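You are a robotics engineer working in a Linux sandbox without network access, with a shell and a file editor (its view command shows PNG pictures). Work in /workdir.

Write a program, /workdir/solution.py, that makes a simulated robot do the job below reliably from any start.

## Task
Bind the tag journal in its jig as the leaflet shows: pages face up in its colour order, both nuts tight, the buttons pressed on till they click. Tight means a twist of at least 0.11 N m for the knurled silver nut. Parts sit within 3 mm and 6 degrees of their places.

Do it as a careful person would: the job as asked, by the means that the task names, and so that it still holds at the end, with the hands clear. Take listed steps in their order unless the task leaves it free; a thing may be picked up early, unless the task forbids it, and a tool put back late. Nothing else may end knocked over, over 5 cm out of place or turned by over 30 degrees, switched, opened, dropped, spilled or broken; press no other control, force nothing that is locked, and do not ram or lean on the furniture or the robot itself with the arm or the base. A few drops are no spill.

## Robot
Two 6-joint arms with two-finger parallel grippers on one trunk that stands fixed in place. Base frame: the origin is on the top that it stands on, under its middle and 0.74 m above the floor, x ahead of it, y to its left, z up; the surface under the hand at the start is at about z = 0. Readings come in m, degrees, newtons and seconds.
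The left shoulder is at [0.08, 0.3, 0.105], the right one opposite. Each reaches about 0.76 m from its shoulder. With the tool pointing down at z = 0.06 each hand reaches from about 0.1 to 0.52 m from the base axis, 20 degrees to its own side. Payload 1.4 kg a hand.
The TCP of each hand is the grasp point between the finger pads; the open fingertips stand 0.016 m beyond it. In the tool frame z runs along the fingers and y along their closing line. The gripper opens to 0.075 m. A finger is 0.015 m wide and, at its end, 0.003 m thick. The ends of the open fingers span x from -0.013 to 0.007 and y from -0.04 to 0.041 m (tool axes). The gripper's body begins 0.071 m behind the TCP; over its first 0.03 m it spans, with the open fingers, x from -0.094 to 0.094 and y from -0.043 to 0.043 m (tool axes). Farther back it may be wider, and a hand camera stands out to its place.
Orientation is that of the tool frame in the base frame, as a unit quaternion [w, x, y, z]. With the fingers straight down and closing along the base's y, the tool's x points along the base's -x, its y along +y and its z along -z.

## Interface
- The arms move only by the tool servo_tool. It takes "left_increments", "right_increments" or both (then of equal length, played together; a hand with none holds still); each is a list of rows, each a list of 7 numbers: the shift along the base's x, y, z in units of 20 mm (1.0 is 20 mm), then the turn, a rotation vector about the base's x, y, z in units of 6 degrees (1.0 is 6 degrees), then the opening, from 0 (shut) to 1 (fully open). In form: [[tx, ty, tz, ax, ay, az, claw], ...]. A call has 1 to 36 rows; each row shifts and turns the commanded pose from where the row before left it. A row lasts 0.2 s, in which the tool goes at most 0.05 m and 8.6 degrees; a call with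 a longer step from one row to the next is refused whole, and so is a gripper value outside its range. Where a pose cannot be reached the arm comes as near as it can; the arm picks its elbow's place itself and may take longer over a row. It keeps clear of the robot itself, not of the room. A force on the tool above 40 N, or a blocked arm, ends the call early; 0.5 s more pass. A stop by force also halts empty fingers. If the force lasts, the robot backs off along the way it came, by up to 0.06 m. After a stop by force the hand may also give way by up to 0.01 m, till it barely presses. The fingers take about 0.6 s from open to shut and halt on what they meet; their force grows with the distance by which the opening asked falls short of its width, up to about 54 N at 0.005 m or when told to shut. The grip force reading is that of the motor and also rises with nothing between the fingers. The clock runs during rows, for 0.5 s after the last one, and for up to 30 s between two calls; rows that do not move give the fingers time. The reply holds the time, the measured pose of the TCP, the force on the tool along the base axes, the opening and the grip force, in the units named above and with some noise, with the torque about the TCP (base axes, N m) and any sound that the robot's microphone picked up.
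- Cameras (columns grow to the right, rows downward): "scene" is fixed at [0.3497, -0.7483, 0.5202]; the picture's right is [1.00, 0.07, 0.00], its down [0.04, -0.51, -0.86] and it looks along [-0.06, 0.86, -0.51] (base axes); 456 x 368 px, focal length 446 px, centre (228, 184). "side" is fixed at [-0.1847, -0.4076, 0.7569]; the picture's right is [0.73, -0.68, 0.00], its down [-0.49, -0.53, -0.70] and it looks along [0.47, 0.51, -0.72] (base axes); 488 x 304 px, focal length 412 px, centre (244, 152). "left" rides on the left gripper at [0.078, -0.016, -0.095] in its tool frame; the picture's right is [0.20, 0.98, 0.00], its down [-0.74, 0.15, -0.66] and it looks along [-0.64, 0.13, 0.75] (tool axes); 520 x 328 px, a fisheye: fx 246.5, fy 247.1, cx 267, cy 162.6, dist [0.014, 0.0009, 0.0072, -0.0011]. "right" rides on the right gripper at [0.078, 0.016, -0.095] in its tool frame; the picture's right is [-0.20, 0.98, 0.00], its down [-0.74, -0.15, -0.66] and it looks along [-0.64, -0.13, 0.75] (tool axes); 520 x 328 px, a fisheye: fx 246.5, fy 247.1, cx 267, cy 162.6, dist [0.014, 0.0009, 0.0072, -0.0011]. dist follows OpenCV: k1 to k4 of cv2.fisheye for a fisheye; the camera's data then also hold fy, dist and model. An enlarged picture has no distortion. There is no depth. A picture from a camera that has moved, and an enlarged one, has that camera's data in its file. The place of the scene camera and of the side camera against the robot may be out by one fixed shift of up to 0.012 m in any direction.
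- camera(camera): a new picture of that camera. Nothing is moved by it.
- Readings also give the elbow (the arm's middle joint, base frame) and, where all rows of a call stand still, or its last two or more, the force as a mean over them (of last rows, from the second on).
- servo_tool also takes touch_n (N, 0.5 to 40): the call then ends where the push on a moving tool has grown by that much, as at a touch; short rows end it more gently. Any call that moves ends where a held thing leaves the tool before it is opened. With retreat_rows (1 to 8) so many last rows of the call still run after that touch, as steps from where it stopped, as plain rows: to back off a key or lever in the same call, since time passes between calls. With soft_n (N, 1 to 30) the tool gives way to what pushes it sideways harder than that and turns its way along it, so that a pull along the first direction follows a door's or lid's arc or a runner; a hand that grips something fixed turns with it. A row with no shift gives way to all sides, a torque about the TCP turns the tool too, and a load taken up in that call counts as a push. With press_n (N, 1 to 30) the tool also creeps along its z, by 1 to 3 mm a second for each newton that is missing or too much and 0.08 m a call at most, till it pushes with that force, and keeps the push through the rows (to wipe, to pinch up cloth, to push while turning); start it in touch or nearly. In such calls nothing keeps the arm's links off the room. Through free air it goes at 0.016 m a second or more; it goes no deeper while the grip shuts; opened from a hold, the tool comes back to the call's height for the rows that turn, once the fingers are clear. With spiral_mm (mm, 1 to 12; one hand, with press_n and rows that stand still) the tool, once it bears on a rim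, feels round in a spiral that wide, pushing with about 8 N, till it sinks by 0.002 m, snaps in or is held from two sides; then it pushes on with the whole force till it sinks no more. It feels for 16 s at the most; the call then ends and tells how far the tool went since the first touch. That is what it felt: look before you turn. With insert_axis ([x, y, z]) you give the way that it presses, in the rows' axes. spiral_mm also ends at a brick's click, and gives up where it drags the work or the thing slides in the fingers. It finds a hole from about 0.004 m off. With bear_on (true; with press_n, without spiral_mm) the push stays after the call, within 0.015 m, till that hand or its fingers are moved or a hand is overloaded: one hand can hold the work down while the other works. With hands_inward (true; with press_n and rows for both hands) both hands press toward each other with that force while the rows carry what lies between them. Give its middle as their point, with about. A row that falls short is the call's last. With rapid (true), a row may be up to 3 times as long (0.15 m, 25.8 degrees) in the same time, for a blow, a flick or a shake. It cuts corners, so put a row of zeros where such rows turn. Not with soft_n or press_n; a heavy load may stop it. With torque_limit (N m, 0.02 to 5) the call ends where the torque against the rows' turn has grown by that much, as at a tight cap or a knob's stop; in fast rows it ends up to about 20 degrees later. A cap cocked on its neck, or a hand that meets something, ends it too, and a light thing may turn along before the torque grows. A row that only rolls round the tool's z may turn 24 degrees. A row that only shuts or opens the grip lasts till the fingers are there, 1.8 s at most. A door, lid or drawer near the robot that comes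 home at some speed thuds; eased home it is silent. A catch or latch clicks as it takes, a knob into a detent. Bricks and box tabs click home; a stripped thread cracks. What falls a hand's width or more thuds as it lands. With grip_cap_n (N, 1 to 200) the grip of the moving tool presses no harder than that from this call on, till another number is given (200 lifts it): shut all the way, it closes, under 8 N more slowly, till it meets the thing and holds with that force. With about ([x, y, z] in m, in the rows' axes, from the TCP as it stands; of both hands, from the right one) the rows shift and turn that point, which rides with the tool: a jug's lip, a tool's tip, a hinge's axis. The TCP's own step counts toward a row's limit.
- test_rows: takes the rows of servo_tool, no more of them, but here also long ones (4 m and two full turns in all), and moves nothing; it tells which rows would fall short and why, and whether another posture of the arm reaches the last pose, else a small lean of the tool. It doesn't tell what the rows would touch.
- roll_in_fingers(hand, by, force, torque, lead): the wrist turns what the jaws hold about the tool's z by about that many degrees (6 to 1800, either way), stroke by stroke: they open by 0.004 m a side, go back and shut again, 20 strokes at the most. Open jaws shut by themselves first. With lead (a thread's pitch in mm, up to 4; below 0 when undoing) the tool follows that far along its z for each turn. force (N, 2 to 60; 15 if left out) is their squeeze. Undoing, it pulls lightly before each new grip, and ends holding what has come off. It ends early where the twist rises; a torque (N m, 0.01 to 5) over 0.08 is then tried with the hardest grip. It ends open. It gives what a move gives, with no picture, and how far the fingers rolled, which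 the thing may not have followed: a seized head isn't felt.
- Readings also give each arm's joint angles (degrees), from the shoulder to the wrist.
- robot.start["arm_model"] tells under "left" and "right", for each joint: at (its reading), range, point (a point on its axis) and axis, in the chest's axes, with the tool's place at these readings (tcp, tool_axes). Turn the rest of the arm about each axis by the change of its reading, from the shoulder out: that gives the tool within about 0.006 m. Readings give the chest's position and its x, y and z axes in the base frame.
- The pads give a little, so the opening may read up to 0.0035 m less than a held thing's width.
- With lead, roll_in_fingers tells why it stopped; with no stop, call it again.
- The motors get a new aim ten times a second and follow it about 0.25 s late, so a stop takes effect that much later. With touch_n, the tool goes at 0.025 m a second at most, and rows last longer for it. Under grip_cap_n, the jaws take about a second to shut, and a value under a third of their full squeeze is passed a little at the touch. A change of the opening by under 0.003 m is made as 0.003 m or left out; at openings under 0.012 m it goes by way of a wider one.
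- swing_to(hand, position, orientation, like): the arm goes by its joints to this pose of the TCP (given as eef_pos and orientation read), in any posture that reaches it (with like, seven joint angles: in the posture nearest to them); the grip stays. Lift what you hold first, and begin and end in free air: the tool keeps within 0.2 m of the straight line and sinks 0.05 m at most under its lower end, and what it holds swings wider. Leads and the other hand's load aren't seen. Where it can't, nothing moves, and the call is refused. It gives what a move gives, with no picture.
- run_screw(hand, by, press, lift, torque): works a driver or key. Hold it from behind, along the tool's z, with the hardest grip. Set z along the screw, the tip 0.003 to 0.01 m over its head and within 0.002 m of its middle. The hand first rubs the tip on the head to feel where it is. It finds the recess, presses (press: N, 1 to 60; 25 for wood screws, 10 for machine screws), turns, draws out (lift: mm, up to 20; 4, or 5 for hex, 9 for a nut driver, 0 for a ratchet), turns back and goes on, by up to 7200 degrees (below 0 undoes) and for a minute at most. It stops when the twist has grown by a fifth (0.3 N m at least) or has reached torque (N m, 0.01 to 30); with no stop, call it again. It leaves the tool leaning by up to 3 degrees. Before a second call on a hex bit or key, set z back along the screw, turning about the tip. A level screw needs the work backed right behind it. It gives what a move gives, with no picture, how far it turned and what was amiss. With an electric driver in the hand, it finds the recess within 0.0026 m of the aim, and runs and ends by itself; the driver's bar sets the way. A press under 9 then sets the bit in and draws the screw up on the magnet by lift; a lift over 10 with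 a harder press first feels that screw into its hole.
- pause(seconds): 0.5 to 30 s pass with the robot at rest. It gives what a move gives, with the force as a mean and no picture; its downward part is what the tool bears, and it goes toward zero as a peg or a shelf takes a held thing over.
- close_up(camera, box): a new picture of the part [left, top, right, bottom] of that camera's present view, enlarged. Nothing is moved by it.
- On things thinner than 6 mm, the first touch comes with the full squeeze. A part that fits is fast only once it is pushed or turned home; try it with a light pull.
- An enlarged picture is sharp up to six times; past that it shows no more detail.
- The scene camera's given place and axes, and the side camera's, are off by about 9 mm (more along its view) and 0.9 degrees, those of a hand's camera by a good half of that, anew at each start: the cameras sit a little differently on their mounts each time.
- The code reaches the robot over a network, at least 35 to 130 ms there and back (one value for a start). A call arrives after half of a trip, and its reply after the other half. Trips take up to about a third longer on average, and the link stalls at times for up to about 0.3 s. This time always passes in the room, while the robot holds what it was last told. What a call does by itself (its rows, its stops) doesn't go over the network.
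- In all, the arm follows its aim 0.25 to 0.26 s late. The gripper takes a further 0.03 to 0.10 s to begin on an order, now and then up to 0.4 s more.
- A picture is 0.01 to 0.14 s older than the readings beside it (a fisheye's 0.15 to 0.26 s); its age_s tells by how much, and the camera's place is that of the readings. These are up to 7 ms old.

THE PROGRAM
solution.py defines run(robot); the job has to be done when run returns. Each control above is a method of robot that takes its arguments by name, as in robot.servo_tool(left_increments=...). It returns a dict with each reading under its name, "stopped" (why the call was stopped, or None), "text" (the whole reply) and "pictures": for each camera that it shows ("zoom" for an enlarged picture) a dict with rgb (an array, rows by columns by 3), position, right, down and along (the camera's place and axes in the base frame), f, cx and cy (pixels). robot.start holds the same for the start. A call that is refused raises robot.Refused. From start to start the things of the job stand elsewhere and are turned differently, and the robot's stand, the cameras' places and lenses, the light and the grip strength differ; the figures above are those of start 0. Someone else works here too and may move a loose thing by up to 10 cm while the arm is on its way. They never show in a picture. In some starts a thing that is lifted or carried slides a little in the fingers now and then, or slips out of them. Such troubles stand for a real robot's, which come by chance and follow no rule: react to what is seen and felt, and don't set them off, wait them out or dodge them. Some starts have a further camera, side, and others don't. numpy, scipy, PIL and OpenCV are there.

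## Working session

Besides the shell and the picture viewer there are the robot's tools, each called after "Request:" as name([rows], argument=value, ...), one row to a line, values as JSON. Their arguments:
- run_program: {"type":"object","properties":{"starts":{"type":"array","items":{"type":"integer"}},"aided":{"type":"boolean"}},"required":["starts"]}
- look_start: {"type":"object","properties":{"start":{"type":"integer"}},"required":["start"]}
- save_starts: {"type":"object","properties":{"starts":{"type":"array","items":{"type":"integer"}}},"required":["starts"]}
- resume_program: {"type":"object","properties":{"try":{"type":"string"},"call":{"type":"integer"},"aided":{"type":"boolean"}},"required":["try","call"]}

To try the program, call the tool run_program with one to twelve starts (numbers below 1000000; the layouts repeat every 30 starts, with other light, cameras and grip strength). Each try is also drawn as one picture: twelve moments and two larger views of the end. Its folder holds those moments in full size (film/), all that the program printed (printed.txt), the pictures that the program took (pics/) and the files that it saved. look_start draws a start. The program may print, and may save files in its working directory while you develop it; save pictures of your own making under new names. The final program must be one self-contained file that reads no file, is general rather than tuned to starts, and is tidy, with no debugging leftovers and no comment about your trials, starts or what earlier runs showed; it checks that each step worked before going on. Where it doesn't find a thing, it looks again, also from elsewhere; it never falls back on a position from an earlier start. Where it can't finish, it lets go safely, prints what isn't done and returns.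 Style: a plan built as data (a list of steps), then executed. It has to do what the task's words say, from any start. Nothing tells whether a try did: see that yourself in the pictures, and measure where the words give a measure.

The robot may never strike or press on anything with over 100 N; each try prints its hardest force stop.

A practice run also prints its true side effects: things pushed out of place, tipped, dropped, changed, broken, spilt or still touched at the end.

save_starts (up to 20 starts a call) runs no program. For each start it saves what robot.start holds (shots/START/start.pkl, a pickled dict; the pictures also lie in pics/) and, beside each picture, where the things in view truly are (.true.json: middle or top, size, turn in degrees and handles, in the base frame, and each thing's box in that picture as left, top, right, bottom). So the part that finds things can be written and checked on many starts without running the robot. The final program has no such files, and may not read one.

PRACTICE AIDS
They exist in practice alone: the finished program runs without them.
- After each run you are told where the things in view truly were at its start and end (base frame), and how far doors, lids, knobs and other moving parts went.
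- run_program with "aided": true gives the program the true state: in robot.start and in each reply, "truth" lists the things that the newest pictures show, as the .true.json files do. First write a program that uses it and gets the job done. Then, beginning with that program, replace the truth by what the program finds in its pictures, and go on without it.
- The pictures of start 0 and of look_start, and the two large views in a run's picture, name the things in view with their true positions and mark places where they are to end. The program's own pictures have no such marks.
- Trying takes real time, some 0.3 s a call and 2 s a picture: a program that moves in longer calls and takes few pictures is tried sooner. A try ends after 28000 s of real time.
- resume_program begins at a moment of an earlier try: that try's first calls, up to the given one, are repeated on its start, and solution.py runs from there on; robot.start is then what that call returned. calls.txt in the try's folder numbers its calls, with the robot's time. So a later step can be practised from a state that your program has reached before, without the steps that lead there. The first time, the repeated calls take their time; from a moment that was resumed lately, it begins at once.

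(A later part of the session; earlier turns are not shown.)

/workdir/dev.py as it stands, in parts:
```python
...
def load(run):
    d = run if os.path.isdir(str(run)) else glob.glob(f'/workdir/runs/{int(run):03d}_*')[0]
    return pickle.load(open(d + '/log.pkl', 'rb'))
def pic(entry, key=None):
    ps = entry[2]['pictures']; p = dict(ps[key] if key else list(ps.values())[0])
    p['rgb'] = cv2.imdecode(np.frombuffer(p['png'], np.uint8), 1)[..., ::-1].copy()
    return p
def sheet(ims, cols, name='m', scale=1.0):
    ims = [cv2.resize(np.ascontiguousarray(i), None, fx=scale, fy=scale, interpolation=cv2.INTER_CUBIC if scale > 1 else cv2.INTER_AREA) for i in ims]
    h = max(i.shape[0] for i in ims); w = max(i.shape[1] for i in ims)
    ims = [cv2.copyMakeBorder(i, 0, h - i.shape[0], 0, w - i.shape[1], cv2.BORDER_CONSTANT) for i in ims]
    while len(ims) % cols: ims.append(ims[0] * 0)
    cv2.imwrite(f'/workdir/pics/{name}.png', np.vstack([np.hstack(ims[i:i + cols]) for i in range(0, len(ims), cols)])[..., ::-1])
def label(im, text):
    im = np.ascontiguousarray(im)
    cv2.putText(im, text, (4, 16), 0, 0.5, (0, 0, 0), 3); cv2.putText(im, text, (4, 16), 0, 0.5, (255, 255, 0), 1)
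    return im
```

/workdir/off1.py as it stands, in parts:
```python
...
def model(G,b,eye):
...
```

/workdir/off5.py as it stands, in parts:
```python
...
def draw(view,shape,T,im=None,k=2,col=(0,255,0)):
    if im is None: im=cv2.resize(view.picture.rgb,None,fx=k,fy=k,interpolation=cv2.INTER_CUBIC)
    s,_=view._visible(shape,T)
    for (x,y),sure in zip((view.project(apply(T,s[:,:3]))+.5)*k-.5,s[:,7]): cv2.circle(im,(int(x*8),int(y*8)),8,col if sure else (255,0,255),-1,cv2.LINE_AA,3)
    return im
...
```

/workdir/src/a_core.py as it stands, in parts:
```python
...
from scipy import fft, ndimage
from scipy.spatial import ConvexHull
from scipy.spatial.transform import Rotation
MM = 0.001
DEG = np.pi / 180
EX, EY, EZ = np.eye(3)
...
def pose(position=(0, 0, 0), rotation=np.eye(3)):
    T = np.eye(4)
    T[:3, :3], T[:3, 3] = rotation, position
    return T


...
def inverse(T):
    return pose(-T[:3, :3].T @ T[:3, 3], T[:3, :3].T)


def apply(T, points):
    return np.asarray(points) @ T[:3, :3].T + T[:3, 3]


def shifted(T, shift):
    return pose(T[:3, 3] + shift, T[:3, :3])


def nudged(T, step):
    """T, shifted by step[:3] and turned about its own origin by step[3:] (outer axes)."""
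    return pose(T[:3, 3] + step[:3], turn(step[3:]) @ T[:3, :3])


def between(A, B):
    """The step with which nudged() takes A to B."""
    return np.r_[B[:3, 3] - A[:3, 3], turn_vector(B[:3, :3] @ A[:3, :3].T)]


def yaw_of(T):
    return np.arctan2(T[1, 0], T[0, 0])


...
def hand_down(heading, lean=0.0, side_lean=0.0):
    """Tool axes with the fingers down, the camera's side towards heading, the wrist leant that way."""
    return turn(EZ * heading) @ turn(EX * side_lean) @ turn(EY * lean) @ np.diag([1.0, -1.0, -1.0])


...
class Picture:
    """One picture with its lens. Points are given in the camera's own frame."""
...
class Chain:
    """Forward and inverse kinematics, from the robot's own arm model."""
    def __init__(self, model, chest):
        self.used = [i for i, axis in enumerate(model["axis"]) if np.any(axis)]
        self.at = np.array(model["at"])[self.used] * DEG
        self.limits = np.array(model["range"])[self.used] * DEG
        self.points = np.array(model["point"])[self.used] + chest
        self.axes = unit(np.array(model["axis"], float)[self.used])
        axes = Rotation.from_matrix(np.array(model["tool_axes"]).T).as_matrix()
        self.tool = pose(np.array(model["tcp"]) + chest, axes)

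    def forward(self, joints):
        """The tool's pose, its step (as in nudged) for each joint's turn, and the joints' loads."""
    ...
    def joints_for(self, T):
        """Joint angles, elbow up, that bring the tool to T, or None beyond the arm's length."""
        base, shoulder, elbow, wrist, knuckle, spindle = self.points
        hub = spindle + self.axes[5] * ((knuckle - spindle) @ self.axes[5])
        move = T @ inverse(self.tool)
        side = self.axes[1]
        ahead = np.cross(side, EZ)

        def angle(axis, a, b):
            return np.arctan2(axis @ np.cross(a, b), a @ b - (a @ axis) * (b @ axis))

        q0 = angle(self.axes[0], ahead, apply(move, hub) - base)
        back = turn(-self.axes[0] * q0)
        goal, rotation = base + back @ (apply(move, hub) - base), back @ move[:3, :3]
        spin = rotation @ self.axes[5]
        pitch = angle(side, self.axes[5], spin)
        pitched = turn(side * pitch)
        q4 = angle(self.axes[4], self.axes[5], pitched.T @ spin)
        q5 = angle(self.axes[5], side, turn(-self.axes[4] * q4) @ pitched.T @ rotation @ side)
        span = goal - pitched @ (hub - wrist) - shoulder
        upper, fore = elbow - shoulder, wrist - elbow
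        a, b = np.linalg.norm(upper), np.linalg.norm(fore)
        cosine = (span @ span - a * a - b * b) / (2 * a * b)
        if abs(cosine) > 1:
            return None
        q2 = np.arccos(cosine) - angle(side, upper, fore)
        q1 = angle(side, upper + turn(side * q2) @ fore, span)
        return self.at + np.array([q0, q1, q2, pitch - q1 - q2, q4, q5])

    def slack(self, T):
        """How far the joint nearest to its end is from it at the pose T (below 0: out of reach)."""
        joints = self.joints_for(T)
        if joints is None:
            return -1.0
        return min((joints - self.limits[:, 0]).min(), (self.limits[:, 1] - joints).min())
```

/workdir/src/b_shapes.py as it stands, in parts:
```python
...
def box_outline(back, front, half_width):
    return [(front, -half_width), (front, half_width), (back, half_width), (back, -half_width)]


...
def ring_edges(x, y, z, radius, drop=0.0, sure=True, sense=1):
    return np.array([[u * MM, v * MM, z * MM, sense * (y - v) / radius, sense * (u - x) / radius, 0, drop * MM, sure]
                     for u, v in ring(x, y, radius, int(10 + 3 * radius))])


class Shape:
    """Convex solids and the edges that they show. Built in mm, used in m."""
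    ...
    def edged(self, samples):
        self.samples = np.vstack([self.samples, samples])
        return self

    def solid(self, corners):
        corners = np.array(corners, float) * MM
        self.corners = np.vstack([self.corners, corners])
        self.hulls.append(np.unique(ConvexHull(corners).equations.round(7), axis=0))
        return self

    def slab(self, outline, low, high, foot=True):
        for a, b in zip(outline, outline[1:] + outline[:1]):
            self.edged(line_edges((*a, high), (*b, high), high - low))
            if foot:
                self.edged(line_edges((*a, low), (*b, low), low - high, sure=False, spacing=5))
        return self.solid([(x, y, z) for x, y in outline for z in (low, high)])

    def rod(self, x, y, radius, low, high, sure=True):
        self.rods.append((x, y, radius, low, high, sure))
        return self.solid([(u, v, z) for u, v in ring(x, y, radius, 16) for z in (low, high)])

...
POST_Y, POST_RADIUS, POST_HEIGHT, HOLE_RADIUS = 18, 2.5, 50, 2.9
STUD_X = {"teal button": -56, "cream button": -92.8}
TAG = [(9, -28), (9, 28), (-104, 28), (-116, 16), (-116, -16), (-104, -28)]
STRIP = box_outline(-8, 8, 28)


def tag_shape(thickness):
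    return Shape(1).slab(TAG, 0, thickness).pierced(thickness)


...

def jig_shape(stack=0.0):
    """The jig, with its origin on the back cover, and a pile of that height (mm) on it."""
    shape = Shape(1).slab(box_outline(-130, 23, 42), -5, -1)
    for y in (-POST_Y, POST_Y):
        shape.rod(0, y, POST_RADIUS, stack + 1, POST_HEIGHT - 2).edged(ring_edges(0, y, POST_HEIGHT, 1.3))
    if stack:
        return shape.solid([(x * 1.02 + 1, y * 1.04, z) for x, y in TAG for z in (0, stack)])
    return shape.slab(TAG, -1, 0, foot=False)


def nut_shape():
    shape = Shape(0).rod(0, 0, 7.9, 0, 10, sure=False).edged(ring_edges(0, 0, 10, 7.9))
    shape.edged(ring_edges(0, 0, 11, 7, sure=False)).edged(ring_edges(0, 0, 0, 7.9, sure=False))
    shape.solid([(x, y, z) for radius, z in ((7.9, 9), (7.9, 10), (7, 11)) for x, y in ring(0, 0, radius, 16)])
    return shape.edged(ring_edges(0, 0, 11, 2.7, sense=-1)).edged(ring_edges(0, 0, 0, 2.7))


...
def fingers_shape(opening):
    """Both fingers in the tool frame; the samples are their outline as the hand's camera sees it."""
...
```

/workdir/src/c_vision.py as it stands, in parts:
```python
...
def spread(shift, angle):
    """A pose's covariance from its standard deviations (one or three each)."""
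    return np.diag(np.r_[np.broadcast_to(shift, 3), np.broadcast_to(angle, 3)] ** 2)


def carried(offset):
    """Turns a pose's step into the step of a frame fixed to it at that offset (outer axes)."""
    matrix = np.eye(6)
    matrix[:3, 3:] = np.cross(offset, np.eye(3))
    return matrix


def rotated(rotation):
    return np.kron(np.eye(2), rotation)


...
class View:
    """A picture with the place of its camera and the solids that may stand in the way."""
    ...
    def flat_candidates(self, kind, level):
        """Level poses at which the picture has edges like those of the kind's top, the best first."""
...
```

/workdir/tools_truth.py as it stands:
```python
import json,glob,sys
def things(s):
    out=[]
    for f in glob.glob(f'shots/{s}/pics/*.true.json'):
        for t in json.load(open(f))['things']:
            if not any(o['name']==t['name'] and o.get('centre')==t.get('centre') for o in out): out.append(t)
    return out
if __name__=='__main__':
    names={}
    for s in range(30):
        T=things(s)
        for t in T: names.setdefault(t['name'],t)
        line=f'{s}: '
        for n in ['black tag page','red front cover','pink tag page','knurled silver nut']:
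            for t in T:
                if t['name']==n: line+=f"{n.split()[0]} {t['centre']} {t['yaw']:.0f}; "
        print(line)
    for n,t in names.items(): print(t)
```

View /workdir/pics/m.png

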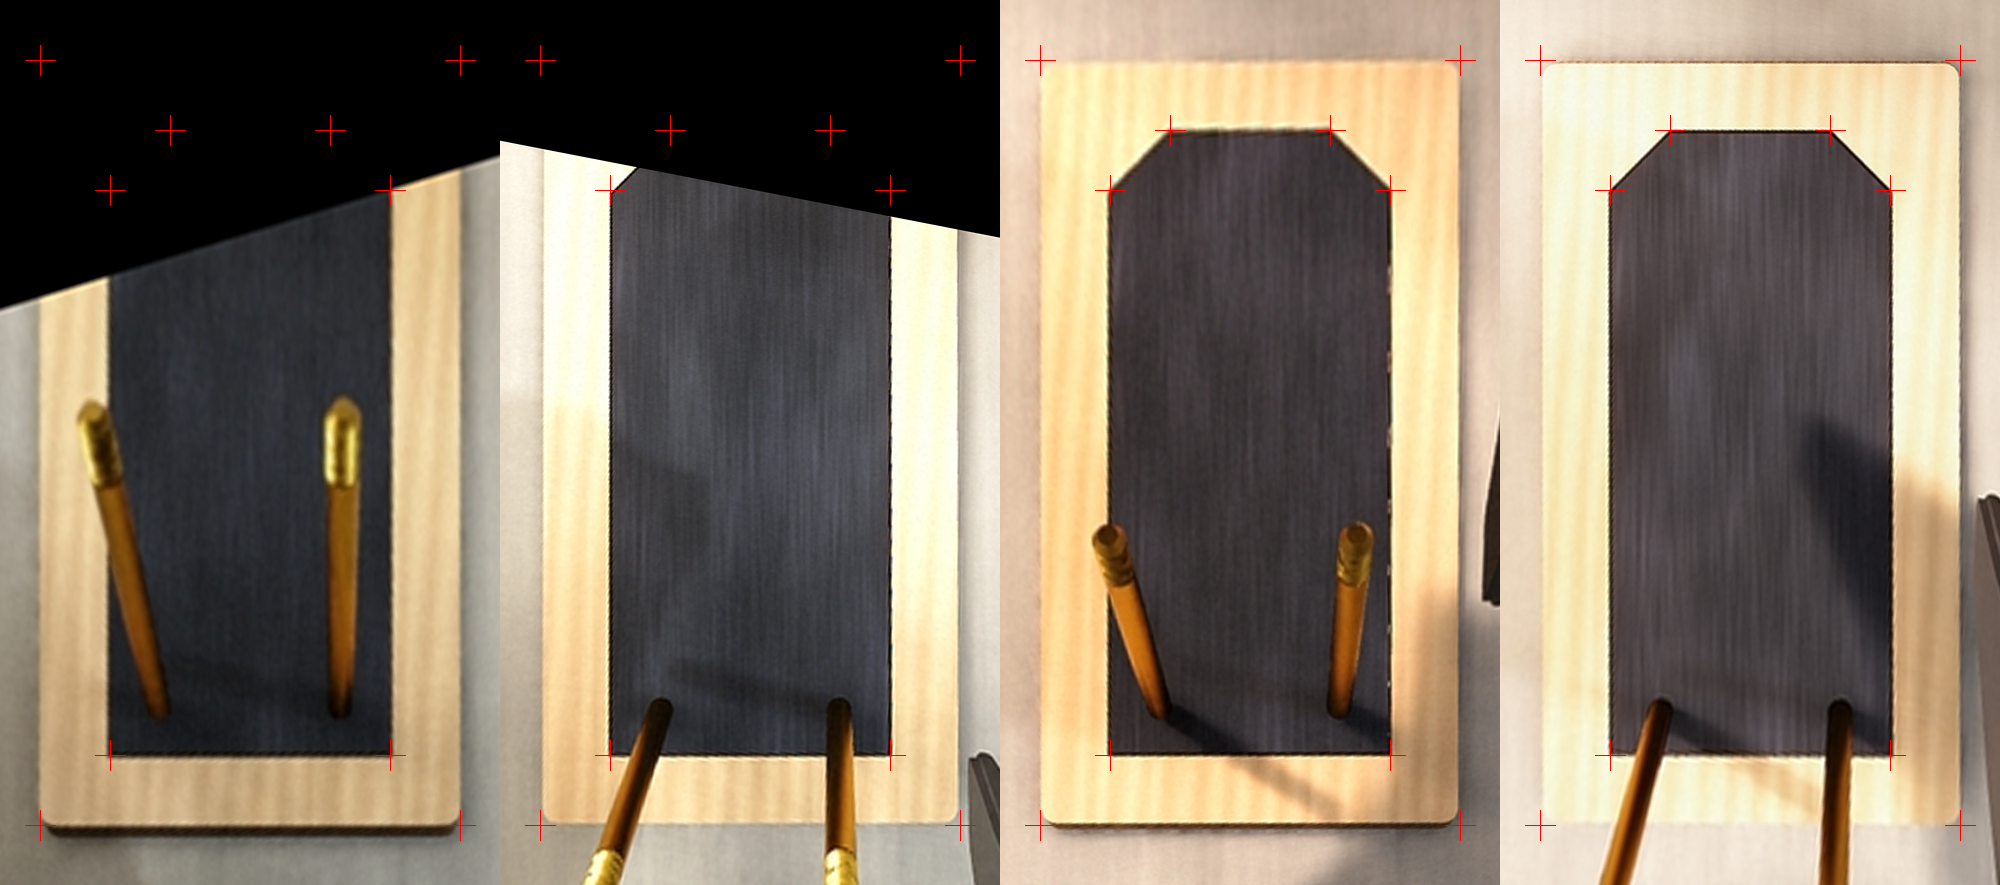

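```bash
cd /workdir && python - <<'EOF'
s=open('src/b_shapes.py').read()
a=s.index("def jig_shape"); b=s.index("def nut_shape")
s=s[:a]+'''def jig_shape(stack=0.0):
    """The jig, with its origin on the back cover, and a pile of that height (mm) on it."""
    shape = Shape(1).slab(box_outline(-130, 23, 42), -3, 0)
    for y in (-POST_Y, POST_Y):
        shape.rod(0, y, POST_RADIUS, stack + 1, POST_HEIGHT - 2).edged(ring_edges(0, y, POST_HEIGHT, 1.3))
    if stack:
        return shape.solid([(x, y, z) for x, y in tag_outline(1) for z in (0, stack)])
    return shape.slab(tag_outline(0.3), -0.1, 0, foot=False)


'''+s[b:]
s=s.replace("TAG = [(9, -28), (9, 28), (-104, 28), (-116, 16), (-116, -16), (-104, -28)]\n","")
s=s.replace('''def tag_shape(thickness):
    return Shape(1).slab(TAG, 0, thickness)''','''def tag_outline(margin=0.0):
    half = [(9 + margin, 28 + margin), (-104 - 0.4 * margin, 28 + margin), (-116 - margin, 16 + 0.4 * margin)]
    return half + [(x, -y) for x, y in half[::-1]]


def tag_shape(thickness):
    return Shape(1).slab(tag_outline(), 0, thickness)''')
open('src/b_shapes.py','w').write(s)
EOF
cat > src/d_belief.py <<'EOF'


# ---------------------------------------------------------------- what is known, and how well

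class Belief:
    """One Kalman filter over the errors of both arms' geometry and of all things' poses.

    Each owner has a block of the state and a method correct(step). A linear function of the
    state is given as its slopes: a list of (owner, matrix).
    """

    def __init__(self):
        self.covariance = np.zeros((0, 0))
        self.blocks = {}

    def renew(self, owner, covariance, kept=0.0):
        """Keeps only that share of the owner's error, and adds a fresh one."""
        if owner not in self.blocks:
            self.blocks[owner] = len(self.covariance) + np.arange(len(covariance))
            self.covariance = np.pad(self.covariance, (0, len(covariance)))
        block = self.blocks[owner]
        self.covariance[:, block] *= kept
        self.covariance.T[:, block] *= kept
        self.covariance[np.ix_(block, block)] += covariance

    def _matrix(self, slopes):
        matrix = np.zeros((len(slopes[0][1]), len(self.covariance)))
        for owner, slope in slopes:
            matrix[:, self.blocks[owner]] += slope
        return matrix

    def doubt(self, slopes):
        matrix = self._matrix(slopes)
        return matrix @ self.covariance @ matrix.T

    def surprise(self, slopes, residual, noise):
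        return residual @ np.linalg.solve(self.doubt(slopes) + noise, residual)

    def learn(self, slopes, residual, noise):
        matrix = self._matrix(slopes)
        gain = np.linalg.solve(self.doubt(slopes) + noise, matrix @ self.covariance).T
        rest = np.eye(len(gain)) - gain @ matrix
        self.covariance = rest @ self.covariance @ rest.T + gain @ noise @ gain.T
        for owner, block in self.blocks.items():
            owner.correct(gain[block] @ residual)


def through(matrix, slopes):
    return [(owner, matrix @ slope) for owner, slope in slopes]


class Geometry:
    """Where an arm's tool and camera truly are, given the pose that its motors report."""

    OFFSET, PLAY, SAG, FOOT, MOUNT = (slice(6 * i, 6 * i + 6) for i in range(5))
    PLAY_SIZE = np.array([0.05, 0.07, 0.08, 0.12, 0.12, 0.12]) * DEG

    def __init__(self, chain, belief, read, camera):
        self.chain, self.belief = chain, belief
        self.offset, self.play = np.zeros(6), np.zeros(6)
        self.sag = np.array([0, 0.04, 0.1, 0.45, 0.3, 0]) * DEG
        self.foot = pose(chain.points[0])
        self.drawn_mount = self.mount = inverse(read) @ camera
        self.read, self.joints = read, chain.joints_for(read)
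        lens = rotated(self.mount[:3, :3])
        belief.renew(self, block_diag(
            np.diag(np.array([0.7, 0.7, 1, 1.6, 1.8, 1.8]) * DEG) ** 2,
            np.diag(self.PLAY_SIZE) ** 2,
            np.diag(np.array([0, 0.1, 0.2, 0.4, 0.4, 0]) * DEG) ** 2,
            spread(4 * MM, 0.7 * DEG),
            lens @ spread(np.array([3.5, 3.5, 7]) * MM, 0.4 * DEG) @ lens.T))

    def correct(self, step):
        self.offset += step[self.OFFSET]
        self.play += step[self.PLAY]
        self.sag += step[self.SAG]
        self.foot = nudged(self.foot, step[self.FOOT])
        self.mount = nudged(self.mount, step[self.MOUNT])

    def follow(self, read):
        """Takes a new reading. The farther the joints have gone, the less is known of their play."""
        joints = self.chain.joints_for(read)
        kept = np.ones(30)
        kept[self.PLAY] = np.exp(-np.linalg.norm(joints - self.joints) / (25 * DEG))
        self.play *= kept[self.PLAY]
        self.belief.renew(self, np.diag((1 - kept ** 2) * np.tile(self.PLAY_SIZE, 5) ** 2), kept)
        self.read, self.joints = read, joints

    def _true(self, joints):
        loads = self.chain.forward(joints)[2]
        T, slopes, _ = self.chain.forward(joints + self.offset + self.play + self.sag * loads)
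        T = self.foot @ shifted(T, -self.chain.points[0])
        return T, np.hstack([slopes, slopes, slopes * loads, carried(T[:3, 3] - self.foot[:3, 3]), np.zeros((6, 6))])

    @property
    def tool(self):
        return self._true(self.joints)[0]

    @property
    def camera(self):
        return self.tool @ self.mount

    def slopes(self, place):
        """Of the pose of something that the tool carries at this place."""
        tool, matrix = self._true(self.joints)
        return [(self, carried(place - tool[:3, 3]) @ matrix)]

    def camera_slopes(self, place):
        """Of the pose of something that is fixed to the camera at this place."""
        tool, matrix = self.tool, np.zeros((6, 30))
        matrix[:, self.MOUNT] = carried(place - (tool @ self.mount)[:3, 3]) @ rotated(tool[:3, :3])
        return self.slopes(place) + [(self, matrix)]

    def reading_for(self, goal):
        """The pose that the motors report when the tool truly is at the goal."""
        read = goal
        for _ in range(3):
            read = nudged(read, between(self._true(self.chain.joints_for(read))[0], goal))
        return read
EOF
python - <<'EOF'
s=open('/workdir/src/a_core.py').read()
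s=s.replace("from scipy.spatial import ConvexHull","from scipy.linalg import block_diag\nfrom scipy.spatial import ConvexHull")
s=s.replace('''that bring the tool to T, or None beyond the arm's length."""''','''that bring the tool to T; beyond its length the arm is straight."""''')
s=s.replace('''        if abs(cosine) > 1:
            return None
        q2 = np.arccos(cosine) - angle(side, upper, fore)''','''        q2 = np.arccos(np.clip(cosine, -1, 1)) - angle(side, upper, fore)''')
s=s.replace('''        if joints is None:
            return -1.0
''','')
open('/workdir/src/a_core.py','w').write(s)
EOF
python -c "
from off5 import *
st=load(9)[0][2]; ch=Chain(st['arm_model']['left'],np.array(st['chest position']))
print(ch.limits/DEG,ch.at/DEG,ch.points*1000,ch.axes)
print(ch.joints_for(pose((.9,.3,.1),hand_down(0)))/DEG)
import timeit
print(timeit.timeit(lambda:ch.forward(ch.at),number=200)/200,timeit.timeit(lambda:ch.joints_for(ch.tool),number=200)/200)
o=np.array([.1,.2,.3]); s=np.r_[0,0,0,.01,.02,-.01]; print(carried(o)@s*1000, np.cross(s[3:],o)*1000)
"
```

```text
[[-148.  173.]
 [ -88.  118.]
 [   2.  175.]
 [ -88.   88.]
 [   2.  178.]
 [-118.  118.]] [ 0.26 24.77 73.2  81.82 89.71  0.59] [[ 60.  299.9  64.2]
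 [ 80.  299.8 105.1]
 [190.6 299.3 344.8]
 [441.6 298.1 370.3]
 [481.3 298.  296.4]
 [442.  298.  261. ]] [[ 0.  0. -1.]
 [ 0.  1.  0.]
 [ 0.  1.  0.]
 [ 0.  1.  0.]
 [ 1. -0.  0.]
 [-0.  0.  1.]]
[ -0.01  73.13  13.77  93.09  89.99 180.  ]
0.0004422178699996948 0.000541623384997365
[  8.  -4.   0.  10.  20. -10.] [ 8. -4.  0.]
```

```bash
cd /workdir && python - <<'EOF'
s=open('/workdir/src/a_core.py').read()
s=s.replace('''        self.tool = pose(np.array(model["tcp"]) + chest, axes)
''','''        self.tool = pose(np.array(model["tcp"]) + chest, axes)
        self.limits[2, 0] = self.joints_for(shifted(self.tool, EX))[2] + 8 * DEG
''')
open('/workdir/src/a_core.py','w').write(s)
EOF
cat > off11.py <<'EOF'
from off5 import *
import time
from tools_truth import things
exec(open('src/d_belief.py').read())
def rd(d,h): return pose(d[h+'_eef_pos'],Rotation.from_quat(np.roll(d[h+'_orientation'],-1)).as_matrix())
rows=[]
for st in map(int,sys.argv[1:]):
    L=load(f'runs/008_start{st}'); S=L[0][2]; TT=things(st); b=[t for t in TT if t['name']=='black tag page'][0]['centre']
    TT=[t for t in TT if 'centre' in t]+[dict(name='jig',centre=[b[0]+.105,b[1]-.263-.0535,.013])]
    geo={h:Geometry(Chain(S['arm_model'][h],np.array(S['chest position'])),Belief(),rd(S,h),Picture(pic(L[0],h)).read) for h in('left','right')}
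    ims=[]
    for i,e in enumerate(L):
        if e[0]!='camera': continue
        g=geo[e[1]['camera']]; p=Picture(pic(e)); g.follow(p.read@inverse(g.drawn_mount))
        v=View(p,g.camera,[(fingers_shape(.075),g.tool)]); im=p.rgb.copy(); t0=time.time()
        for nm,kind in(('jig',JIG),('tag',PAGE),('strip',SPACER)):
            for T in v.flat_candidates(kind,STAND_TOP if kind is not JIG else JIG_TOP):
                s=v.fit(kind.shape,T,spread(np.array([3,3,7])*MM,np.array([2,2,3])*DEG))
                if s is None: continue
                c=apply(s.pose,kind.shape.middle); t=min(TT,key=lambda t:np.linalg.norm(c[:2]-t['centre'][:2])); d=np.linalg.norm(c[:2]-t['centre'][:2])
                if s.quality>.55 and s.share>.4:
                    print(st,i,nm,f'q{s.quality:.2f} sh{s.share:.2f} range {np.linalg.norm(c-v.eye):.2f}',t['name'],round(d/MM),round(yaw_of(s.pose)/DEG)); draw(v,kind.shape,s.pose,im,k=1)
        ims.append(label(im,f'{i} {time.time()-t0:.1f}s'))
    sheet(ims[:12],3)
EOF
python off11.py 2 | awk '{printf "%s | ", $0; if (NR%2==0) print ""}'
```

```text
2 2 jig q0.90 sh1.00 range 0.44 jig 16 87 | 2 2 jig q0.65 sh0.81 range 0.21 black tag page 9 -93 | 
2 2 jig q0.63 sh0.76 range 0.21 black tag page 6 87 | 2 2 tag q1.00 sh1.00 range 0.22 teal tag page 10 87 | 
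2 2 tag q1.00 sh1.00 range 0.31 yellow tag page 9 87 | 2 2 tag q1.00 sh1.00 range 0.26 purple tag page 15 87 | 
2 2 tag q0.93 sh0.82 range 0.21 black tag page 6 87 | 2 2 tag q0.66 sh1.00 range 0.25 teal tag page 71 -93 | 
2 2 tag q0.73 sh1.00 range 0.43 jig 16 -94 | 2 2 tag q0.68 sh1.00 range 0.26 yellow tag page 66 -93 | 
2 2 tag q0.64 sh1.00 range 0.23 teal tag page 33 -93 | 2 2 tag q0.66 sh1.00 range 0.27 yellow tag page 42 -93 | 
2 2 tag q0.70 sh1.00 range 0.28 yellow tag page 22 86 | 2 2 tag q0.61 sh0.79 range 0.24 brown spacer strip 50 -94 | 
2 2 tag q0.77 sh0.59 range 0.29 cream tag page 73 -92 | 2 2 strip q0.66 sh1.00 range 0.25 purple tag page 58 87 | 
2 2 strip q0.64 sh1.00 range 0.40 jig 47 -2 | 2 2 strip q0.72 sh1.00 range 0.38 jig 69 81 | 
2 2 strip q0.79 sh1.00 range 0.27 yellow tag page 43 88 | 2 2 strip q0.74 sh1.00 range 0.26 yellow tag page 53 87 | 
2 2 strip q0.86 sh1.00 range 0.36 yellow tag page 75 82 | 2 2 strip q0.68 sh1.00 range 0.20 teal tag page 46 87 | 
2 2 strip q0.79 sh1.00 range 0.36 yellow tag page 76 90 | 2 4 jig q0.93 sh1.00 range 0.33 jig 13 87 | 
2 4 tag q0.99 sh1.00 range 0.22 yellow tag page 11 87 | 2 4 tag q0.70 sh1.00 range 0.34 jig 10 87 | 
2 4 tag q0.87 sh0.92 range 0.27 cream tag page 17 87 | 2 4 tag q0.63 sh1.00 range 0.23 yellow tag page 33 -92 | 
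2 4 tag q0.73 sh0.52 range 0.26 purple tag page 22 87 | 2 4 tag q0.61 sh0.94 range 0.25 cream tag page 75 -93 | 
2 4 tag q0.67 sh0.95 range 0.21 yellow tag page 29 87 | 2 4 tag q0.68 sh0.87 range 0.20 yellow tag page 41 -93 | 
2 4 tag q0.69 sh1.00 range 0.25 cream tag page 61 -91 | 2 4 tag q0.61 sh1.00 range 0.43 cream tag page 195 147 | 
2 4 strip q1.00 sh1.00 range 0.21 brown spacer strip 8 87 | 2 4 strip q1.00 sh0.96 range 0.24 brown spacer strip 7 87 | 
2 4 strip q0.59 sh1.00 range 0.31 jig 35 -2 | 2 4 strip q0.68 sh1.00 range 0.28 jig 62 88 | 
2 4 strip q0.61 sh1.00 range 0.26 jig 79 90 | 2 4 strip q0.72 sh1.00 range 0.34 cream tag page 108 -1 | 
2 4 strip q0.73 sh1.00 range 0.35 cream tag page 114 -2 | 2 4 strip q0.70 sh1.00 range 0.26 cream tag page 39 88 | 
2 4 strip q0.80 sh1.00 range 0.33 cream tag page 94 -1 | 2 6 jig q0.97 sh0.89 range 0.25 jig 14 87 | 
2 6 tag q0.81 sh0.81 range 0.26 jig 14 87 | 2 6 tag q0.88 sh0.48 range 0.20 yellow tag page 17 86 | 
2 6 tag q0.93 sh1.00 range 0.40 pink tag page 27 87 | 2 6 tag q0.72 sh1.00 range 0.39 pink tag page 17 -91 | 
2 6 tag q0.78 sh0.59 range 0.26 cream tag page 23 88 | 2 6 tag q0.68 sh0.83 range 0.26 jig 2 -92 | 
2 6 tag q0.71 sh0.80 range 0.28 jig 24 88 | 2 6 tag q0.74 sh0.59 range 0.41 knurled silver nut 68 83 | 
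2 6 tag q0.79 sh1.00 range 0.38 pink tag page 6 -90 | 2 6 tag q0.69 sh0.91 range 0.34 brass binding bar 29 -93 | 
2 6 tag q0.66 sh0.87 range 0.24 jig 38 -92 | 2 6 strip q0.99 sh1.00 range 0.20 brown spacer strip 12 87 | 
2 6 strip q1.00 sh1.00 range 0.22 brown spacer strip 12 87 | 2 6 strip q0.93 sh1.00 range 0.38 brass binding bar 25 81 | 
2 6 strip q0.72 sh1.00 range 0.23 jig 57 87 | 2 6 strip q0.92 sh0.91 range 0.31 brown spacer strip 18 82 | 
2 6 strip q0.57 sh1.00 range 0.28 jig 51 -1 | 2 6 strip q0.66 sh1.00 range 0.24 jig 39 -2 | 
2 6 strip q0.81 sh1.00 range 0.34 cream tag page 137 -1 | 2 6 strip q0.79 sh1.00 range 0.38 red front cover 166 -1 | 
2 6 strip q0.67 sh0.90 range 0.30 brown spacer strip 4 88 | 2 6 strip q0.81 sh1.00 range 0.34 cream tag page 145 -1 | 
2 6 strip q0.75 sh1.00 range 0.34 cream tag page 128 0 | 2 9 jig q0.57 sh1.00 range 0.42 cream tag page 36 86 | 
2 9 jig q0.61 sh0.95 range 0.42 cream tag page 42 -92 | 2 9 tag q0.92 sh0.89 range 0.32 yellow tag page 15 87 | 
2 9 tag q0.93 sh0.77 range 0.27 black tag page 14 86 | 2 9 tag q0.79 sh1.00 range 0.42 cream tag page 33 87 | 
2 9 tag q0.62 sh1.00 range 0.32 yellow tag page 39 -92 | 2 9 tag q0.67 sh0.65 range 0.33 yellow tag page 41 -91 | 
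2 9 tag q0.57 sh1.00 range 0.32 yellow tag page 33 86 | 2 9 tag q0.60 sh1.00 range 0.34 brown spacer strip 22 -8 | 
2 9 tag q0.57 sh0.93 range 0.31 brown spacer strip 28 -8 | 2 9 tag q0.73 sh0.68 range 0.31 black tag page 53 -2 | 
2 9 tag q0.57 sh1.00 range 0.25 brown spacer strip 28 -10 | 2 9 tag q0.70 sh0.50 range 0.34 yellow tag page 78 -92 | 
2 9 strip q0.72 sh1.00 range 0.38 cream tag page 46 0 | 2 9 strip q1.00 sh1.00 range 0.24 brown spacer strip 12 88 | 
2 9 strip q0.96 sh1.00 range 0.30 brown spacer strip 12 88 | 2 9 strip q0.66 sh1.00 range 0.36 brown spacer strip 8 89 | 
2 9 strip q0.94 sh1.00 range 0.34 brown spacer strip 14 88 | 2 9 strip q0.92 sh1.00 range 0.32 brown spacer strip 6 87 | 
2 9 strip q0.59 sh0.98 range 0.38 jig 51 -1 | 2 9 strip q0.68 sh1.00 range 0.30 yellow tag page 31 0 | 
2 9 strip q0.61 sh1.00 range 0.34 teal tag page 68 89 | 2 9 strip q0.60 sh1.00 range 0.30 yellow tag page 33 -1 | 
2 9 strip q0.72 sh1.00 range 0.42 purple tag page 76 88 | 2 9 strip q0.91 sh1.00 range 0.38 brown spacer strip 16 83 | 
2 12 jig q0.60 sh0.63 range 0.27 black tag page 8 -93 | 2 12 jig q0.63 sh0.96 range 0.39 yellow tag page 15 -93 | 
2 12 jig q0.58 sh1.00 range 0.41 yellow tag page 15 87 | 2 12 jig q0.55 sh0.82 range 0.31 purple tag page 38 -5 | 
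2 12 jig q0.63 sh0.49 range 0.29 purple tag page 34 176 | 2 12 jig q0.55 sh0.82 range 0.30 purple tag page 41 -5 | 
2 12 jig q0.57 sh0.65 range 0.27 purple tag page 56 -4 | 2 12 tag q1.00 sh1.00 range 0.29 teal tag page 6 87 | 
2 12 tag q0.98 sh1.00 range 0.41 yellow tag page 13 87 | 2 12 tag q0.72 sh1.00 range 0.34 teal tag page 67 -93 | 
2 12 tag q0.73 sh1.00 range 0.31 teal tag page 29 -93 | 2 12 tag q0.99 sh0.60 range 0.29 black tag page 4 87 | 
2 12 tag q0.64 sh1.00 range 0.36 yellow tag page 47 -93 | 2 12 tag q0.64 sh1.00 range 0.33 teal tag page 40 87 | 
2 12 tag q0.64 sh1.00 range 0.32 black tag page 167 -96 | 2 12 tag q0.57 sh0.71 range 0.33 teal tag page 53 -6 | 
2 12 tag q0.81 sh0.75 range 0.43 cream tag page 15 88 | 2 12 tag q0.66 sh1.00 range 0.26 teal tag page 43 -92 | 
2 12 strip q0.77 sh1.00 range 0.35 yellow tag page 71 89 | 2 12 strip q0.61 sh1.00 range 0.24 teal tag page 75 80 | 
2 12 strip q0.72 sh0.98 range 0.28 purple tag page 66 85 | 2 12 strip q0.81 sh1.00 range 0.26 teal tag page 49 87 | 
2 12 strip q0.72 sh1.00 range 0.37 yellow tag page 55 89 | 2 12 strip q0.69 sh1.00 range 0.23 black tag page 100 87 | 
2 12 strip q0.66 sh1.00 range 0.33 teal tag page 66 89 | 2 12 strip q0.60 sh0.96 range 0.24 black tag page 81 80 | 
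2 12 strip q0.74 sh1.00 range 0.35 black tag page 164 88 | 2 12 strip q0.73 sh1.00 range 0.38 yellow tag page 33 172 | 
2 12 strip q0.77 sh1.00 range 0.26 black tag page 39 -2 | 2 12 strip q0.73 sh1.00 range 0.37 yellow tag page 47 175 | 
2 14 jig q0.98 sh1.00 range 0.31 jig 4 89 | 2 14 jig q0.59 sh0.98 range 0.21 pink tag page 14 -91 | 
2 14 jig q0.56 sh0.92 range 0.20 pink tag page 9 89 | 2 14 jig q0.65 sh1.00 range 0.34 jig 27 88 | 
2 14 jig q0.58 sh1.00 range 0.36 jig 52 88 | 2 14 jig q0.56 sh0.99 range 0.34 red front cover 131 -179 | 
2 14 tag q0.94 sh1.00 range 0.22 pink tag page 8 89 | 2 14 tag q0.59 sh1.00 range 0.25 red front cover 19 85 | 
2 14 tag q0.75 sh1.00 range 0.32 jig 10 88 | 2 14 tag q0.60 sh1.00 range 0.31 jig 22 89 | 
2 14 tag q0.62 sh1.00 range 0.23 pink tag page 16 89 | 2 14 tag q0.71 sh1.00 range 0.41 yellow tag page 54 -90 | 
2 14 tag q0.71 sh1.00 range 0.39 red front cover 175 -120 | 2 14 tag q0.65 sh1.00 range 0.40 red front cover 188 69 | 
2 14 tag q0.61 sh1.00 range 0.36 jig 36 -92 | 2 14 tag q0.62 sh1.00 range 0.34 jig 19 88 | 
2 14 tag q0.72 sh0.57 range 0.21 pink tag page 63 -92 | 2 14 strip q1.00 sh1.00 range 0.22 brass binding bar 8 88 | 
2 14 strip q0.75 sh1.00 range 0.36 red front cover 131 103 | 2 14 strip q0.71 sh1.00 range 0.34 red front cover 121 -2 | 
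2 14 strip q0.60 sh1.00 range 0.34 red front cover 141 88 | 2 14 strip q0.75 sh1.00 range 0.37 red front cover 152 99 | 
2 14 strip q0.74 sh1.00 range 0.32 red front cover 91 -2 | 2 14 strip q0.80 sh1.00 range 0.38 red front cover 165 161 | 
2 14 strip q0.62 sh1.00 range 0.42 red front cover 215 119 | 2 14 strip q0.86 sh1.00 range 0.29 red front cover 60 -2 | 
2 14 strip q0.73 sh1.00 range 0.31 red front cover 66 -2 | 2 14 strip q0.75 sh1.00 range 0.37 red front cover 152 159 | 
2 14 strip q0.79 sh1.00 range 0.36 red front cover 135 161 | 2 17 jig q0.95 sh0.96 range 0.22 jig 10 88 | 
2 17 jig q0.59 sh0.97 range 0.22 jig 23 89 | 2 17 jig q0.95 sh0.96 range 0.22 jig 10 88 | 
2 17 jig q0.57 sh1.00 range 0.22 jig 22 -92 | 2 17 jig q0.55 sh1.00 range 0.36 yellow tag page 24 90 | 
2 17 jig q0.57 sh0.85 range 0.30 red front cover 125 86 | 2 17 jig q0.62 sh0.87 range 0.32 red front cover 134 85 | 
2 17 jig q0.56 sh0.96 range 0.20 jig 28 -93 | 2 17 tag q0.99 sh1.00 range 0.34 yellow tag page 11 89 | 
2 17 tag q0.62 sh1.00 range 0.37 yellow tag page 40 -91 | 2 17 tag q0.71 sh1.00 range 0.37 yellow tag page 28 89 | 
2 17 tag q0.69 sh1.00 range 0.29 yellow tag page 72 -94 | 2 17 tag q0.72 sh1.00 range 0.42 teal tag page 72 -92 | 
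2 17 tag q0.75 sh1.00 range 0.40 yellow tag page 67 -91 | 2 17 tag q0.65 sh1.00 range 0.23 jig 23 89 | 
2 17 tag q0.82 sh0.88 range 0.36 red front cover 173 60 | 2 17 tag q0.65 sh1.00 range 0.44 teal tag page 42 86 | 
2 17 tag q0.62 sh1.00 range 0.36 cream tag page 183 65 | 2 17 tag q0.75 sh0.90 range 0.31 red front cover 126 -92 | 
2 17 strip q1.00 sh1.00 range 0.22 brown spacer strip 9 88 | 2 17 strip q1.00 sh1.00 range 0.21 brown spacer strip 11 88 | 
2 17 strip q0.62 sh1.00 range 0.34 cream tag page 120 -1 | 2 17 strip q0.73 sh1.00 range 0.32 jig 145 -2 | 
2 17 strip q0.75 sh1.00 range 0.32 jig 142 -1 | 2 17 strip q0.84 sh1.00 range 0.28 red front cover 101 -1 | 
2 17 strip q0.78 sh1.00 range 0.33 red front cover 157 158 | 2 17 strip q0.82 sh1.00 range 0.29 red front cover 136 -1 | 
2 17 strip q0.83 sh1.00 range 0.28 red front cover 85 -1 | 2 17 strip q0.82 sh1.00 range 0.30 jig 139 -1 | 
2 17 strip q0.73 sh1.00 range 0.29 red front cover 118 -1 | 2 17 strip q0.80 sh1.00 range 0.32 red front cover 130 158 | 
2 20 jig q0.65 sh0.89 range 0.25 yellow tag page 11 89 | 2 20 jig q0.61 sh0.97 range 0.36 teal tag page 16 90 | 
2 20 jig q0.57 sh0.96 range 0.36 black tag page 5 89 | 2 20 jig q0.60 sh0.82 range 0.24 yellow tag page 27 89 | 
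2 20 jig q0.61 sh0.80 range 0.23 yellow tag page 41 90 | 2 20 tag q0.92 sh1.00 range 0.36 black tag page 13 89 | 
2 20 tag q0.98 sh1.00 range 0.37 teal tag page 20 89 | 2 20 tag q0.99 sh0.91 range 0.26 yellow tag page 14 89 | 
2 20 tag q0.66 sh0.97 range 0.31 brown spacer strip 42 -91 | 2 20 tag q0.76 sh0.94 range 0.32 yellow tag page 71 -91 | 
2 20 tag q0.75 sh0.83 range 0.28 cream tag page 36 86 | 2 20 tag q0.55 sh1.00 range 0.22 yellow tag page 78 -94 | 
2 20 tag q0.74 sh0.81 range 0.28 yellow tag page 37 -91 | 2 20 tag q0.56 sh0.90 range 0.23 yellow tag page 57 86 | 
2 20 tag q0.59 sh1.00 range 0.42 black tag page 37 -88 | 2 20 tag q0.75 sh0.87 range 0.28 yellow tag page 24 89 | 
2 20 strip q1.00 sh1.00 range 0.20 brown spacer strip 12 88 | 2 20 strip q0.95 sh1.00 range 0.23 brown spacer strip 12 87 | 
2 20 strip q0.73 sh1.00 range 0.32 cream tag page 66 0 | 2 20 strip q0.73 sh1.00 range 0.30 cream tag page 93 -1 | 
2 20 strip q0.76 sh1.00 range 0.30 cream tag page 110 0 | 2 20 strip q0.81 sh1.00 range 0.29 cream tag page 134 0 | 
2 20 strip q0.89 sh0.97 range 0.29 jig 132 -1 | 2 20 strip q0.75 sh1.00 range 0.25 cream tag page 75 0 | 
2 20 strip q0.87 sh1.00 range 0.34 cream tag page 103 158 | 2 20 strip q0.60 sh1.00 range 0.34 cream tag page 133 101 | 
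2 20 strip q0.65 sh1.00 range 0.32 yellow tag page 74 81 | 2 22 jig q0.81 sh0.58 range 0.30 jig 19 89 | 
2 22 jig q0.57 sh0.74 range 0.39 yellow tag page 24 88 | 2 22 jig q0.58 sh0.70 range 0.38 yellow tag page 12 89 | 
2 22 tag q0.70 sh0.89 range 0.30 jig 42 -90 | 2 22 tag q0.70 sh0.68 range 0.29 jig 39 91 | 
2 22 tag q0.80 sh0.57 range 0.32 pink tag page 25 88 | 2 22 tag q0.62 sh1.00 range 0.31 brown spacer strip 4 179 | 
2 22 tag q0.78 sh0.49 range 0.37 yellow tag page 25 -95 | 2 22 tag q0.73 sh0.66 range 0.43 yellow tag page 70 -179 | 
2 22 tag q0.60 sh1.00 range 0.23 brown spacer strip 30 -3 | 2 22 tag q0.59 sh1.00 range 0.24 brown spacer strip 26 178 | 
2 22 tag q0.59 sh0.81 range 0.41 yellow tag page 54 -88 | 2 22 tag q0.66 sh0.79 range 0.40 yellow tag page 43 89 | 
2 22 tag q0.77 sh0.88 range 0.39 brown spacer strip 42 -97 | 2 22 strip q0.99 sh1.00 range 0.26 brass binding bar 15 90 | 
2 22 strip q0.96 sh1.00 range 0.28 brown spacer strip 12 88 | 2 22 strip q1.00 sh1.00 range 0.24 brown spacer strip 11 89 | 
2 22 strip q0.98 sh1.00 range 0.24 brown spacer strip 13 89 | 2 22 strip q0.66 sh0.97 range 0.28 brown spacer strip 59 0 | 
2 22 strip q0.68 sh1.00 range 0.28 brown spacer strip 56 -1 | 2 22 strip q0.93 sh1.00 range 0.30 brown spacer strip 13 88 | 
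2 22 strip q0.66 sh1.00 range 0.33 brown spacer strip 29 82 | 2 22 strip q0.90 sh1.00 range 0.34 brown spacer strip 13 89 | 
2 22 strip q0.59 sh1.00 range 0.28 brown spacer strip 58 1 | 2 22 strip q0.59 sh0.90 range 0.31 pink tag page 61 -1 | 
2 26 jig q0.94 sh0.89 range 0.43 jig 11 88 | 2 26 tag q1.00 sh1.00 range 0.29 pink tag page 5 89 | 
2 26 tag q1.00 sh1.00 range 0.29 pink tag page 2 89 | 2 26 tag q0.61 sh1.00 range 0.26 pink tag page 55 -92 | 
2 26 tag q0.71 sh1.00 range 0.42 jig 8 89 | 2 26 tag q0.72 sh1.00 range 0.43 jig 2 89 | 
2 26 tag q0.71 sh0.76 range 0.37 red front cover 89 -90 | 2 26 tag q0.55 sh1.00 range 0.40 red front cover 140 -93 | 
2 26 tag q0.55 sh0.79 range 0.36 red front cover 91 91 | 2 26 tag q0.61 sh0.95 range 0.30 knurled silver nut 94 -92 | 
2 26 tag q0.66 sh0.79 range 0.42 red front cover 147 79 | 2 26 strip q0.62 sh1.00 range 0.41 red front cover 160 110 | 
2 26 strip q0.70 sh1.00 range 0.34 red front cover 78 -2 | 2 26 strip q0.65 sh1.00 range 0.35 red front cover 73 -2 | 
2 26 strip q0.60 sh1.00 range 0.38 jig 66 82 | 2 26 strip q0.85 sh0.85 range 0.42 brown spacer strip 11 81 | 
2 26 strip q0.57 sh1.00 range 0.38 jig 69 89 | 2 26 strip q0.62 sh1.00 range 0.26 pink tag page 52 89 | 
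2 28 jig q0.55 sh1.00 range 0.27 pink tag page 20 88 | 2 28 jig q0.58 sh1.00 range 0.27 pink tag page 11 86 | 
2 28 jig q0.55 sh0.76 range 0.33 red front cover 18 86 | 2 28 jig q0.58 sh0.71 range 0.32 red front cover 9 86 | 
2 28 jig q0.60 sh1.00 range 0.29 pink tag page 34 -93 | 2 28 jig q0.61 sh0.70 range 0.46 red front cover 170 86 | 
2 28 jig q0.68 sh0.67 range 0.45 red front cover 163 85 | 2 28 tag q0.80 sh1.00 range 0.28 pink tag page 9 86 | 
2 28 tag q0.90 sh0.65 range 0.33 red front cover 8 87 | 2 28 tag q0.68 sh1.00 range 0.29 pink tag page 32 88 | 
2 28 tag q0.55 sh0.97 range 0.25 pink tag page 54 -92 | 2 28 tag q0.69 sh1.00 range 0.25 pink tag page 19 85 | 
2 28 tag q0.63 sh0.64 range 0.46 red front cover 163 -94 | 2 28 tag q0.74 sh1.00 range 0.31 pink tag page 51 87 | 
2 28 strip q0.68 sh1.00 range 0.44 red front cover 139 172 | 2 28 strip q0.68 sh1.00 range 0.45 red front cover 160 172 | 
2 28 strip q0.73 sh1.00 range 0.43 red front cover 125 172 | 2 28 strip q0.56 sh1.00 range 0.35 jig 63 89 | 
2 28 strip q0.85 sh1.00 range 0.36 red front cover 60 88 | 2 28 strip q0.68 sh1.00 range 0.25 pink tag page 50 89 | 
2 28 strip q0.83 sh1.00 range 0.32 red front cover 41 -2 | 2 28 strip q0.79 sh1.00 range 0.31 red front cover 35 -3 | 
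2 28 strip q0.80 sh0.88 range 0.50 red front cover 204 158 | 2 28 strip q0.74 sh1.00 range 0.30 red front cover 35 174 | 
2 28 strip q0.75 sh0.91 range 0.29 red front cover 42 -1 | 2 30 jig q0.59 sh0.80 range 0.39 knurled silver nut 445 -2 | 
2 30 jig q0.60 sh0.76 range 0.39 knurled silver nut 443 -1 | 2 30 jig q0.59 sh0.78 range 0.38 knurled silver nut 432 -1 | 
2 30 jig q0.73 sh0.54 range 0.44 knurled silver nut 482 179 | 2 30 tag q0.81 sh0.96 range 0.44 knurled silver nut 486 -180 | 
2 30 tag q0.61 sh0.77 range 0.39 knurled silver nut 438 177 | 2 30 tag q0.63 sh0.96 range 0.40 knurled silver nut 439 176 | 
2 30 tag q0.65 sh0.76 range 0.21 brass binding bar 154 -91 | 2 30 tag q0.86 sh0.59 range 0.46 knurled silver nut 482 -179 | 
2 30 strip q0.62 sh0.91 range 0.44 knurled silver nut 463 90 | 2 30 strip q0.80 sh1.00 range 0.41 knurled silver nut 459 90 | 
2 30 strip q0.77 sh1.00 range 0.42 knurled silver nut 472 90 | 2 30 strip q0.63 sh1.00 range 0.39 knurled silver nut 447 90 | 
2 30 strip q0.67 sh1.00 range 0.29 knurled silver nut 130 89 | 2 30 strip q0.66 sh0.89 range 0.42 knurled silver nut 448 90 | 
2 30 strip q0.62 sh1.00 range 0.42 pink tag page 485 -1 | 2 32 jig q0.70 sh0.51 range 0.34 knurled silver nut 499 180 | 
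2 32 jig q0.66 sh0.78 range 0.35 knurled silver nut 505 178 | 2 32 jig q0.59 sh0.98 range 0.41 knurled silver nut 581 1 | 
2 32 tag q0.60 sh0.95 range 0.35 knurled silver nut 502 -180 | 2 32 tag q0.67 sh0.56 range 0.36 knurled silver nut 495 -179 | 
2 32 tag q0.57 sh1.00 range 0.38 knurled silver nut 530 -91 | 2 32 tag q0.59 sh1.00 range 0.40 knurled silver nut 565 173 | 
2 32 tag q0.63 sh1.00 range 0.42 knurled silver nut 583 -110 | 2 32 strip q0.60 sh1.00 range 0.40 pink tag page 580 172 | 
2 32 strip q0.64 sh1.00 range 0.31 knurled silver nut 467 90 | 2 32 strip q0.57 sh1.00 range 0.33 knurled silver nut 486 90 | 
2 32 strip q0.60 sh1.00 range 0.42 knurled silver nut 585 170 | 2 32 strip q0.59 sh1.00 range 0.41 pink tag page 595 8 | 
2 32 strip q0.63 sh1.00 range 0.36 knurled silver nut 530 89 | 2 32 strip q0.60 sh1.00 range 0.43 knurled silver nut 597 162 | 
2 32 strip q0.66 sh1.00 range 0.42 knurled silver nut 565 152 | 2 32 strip q0.60 sh1.00 range 0.44 knurled silver nut 576 170 | 
```

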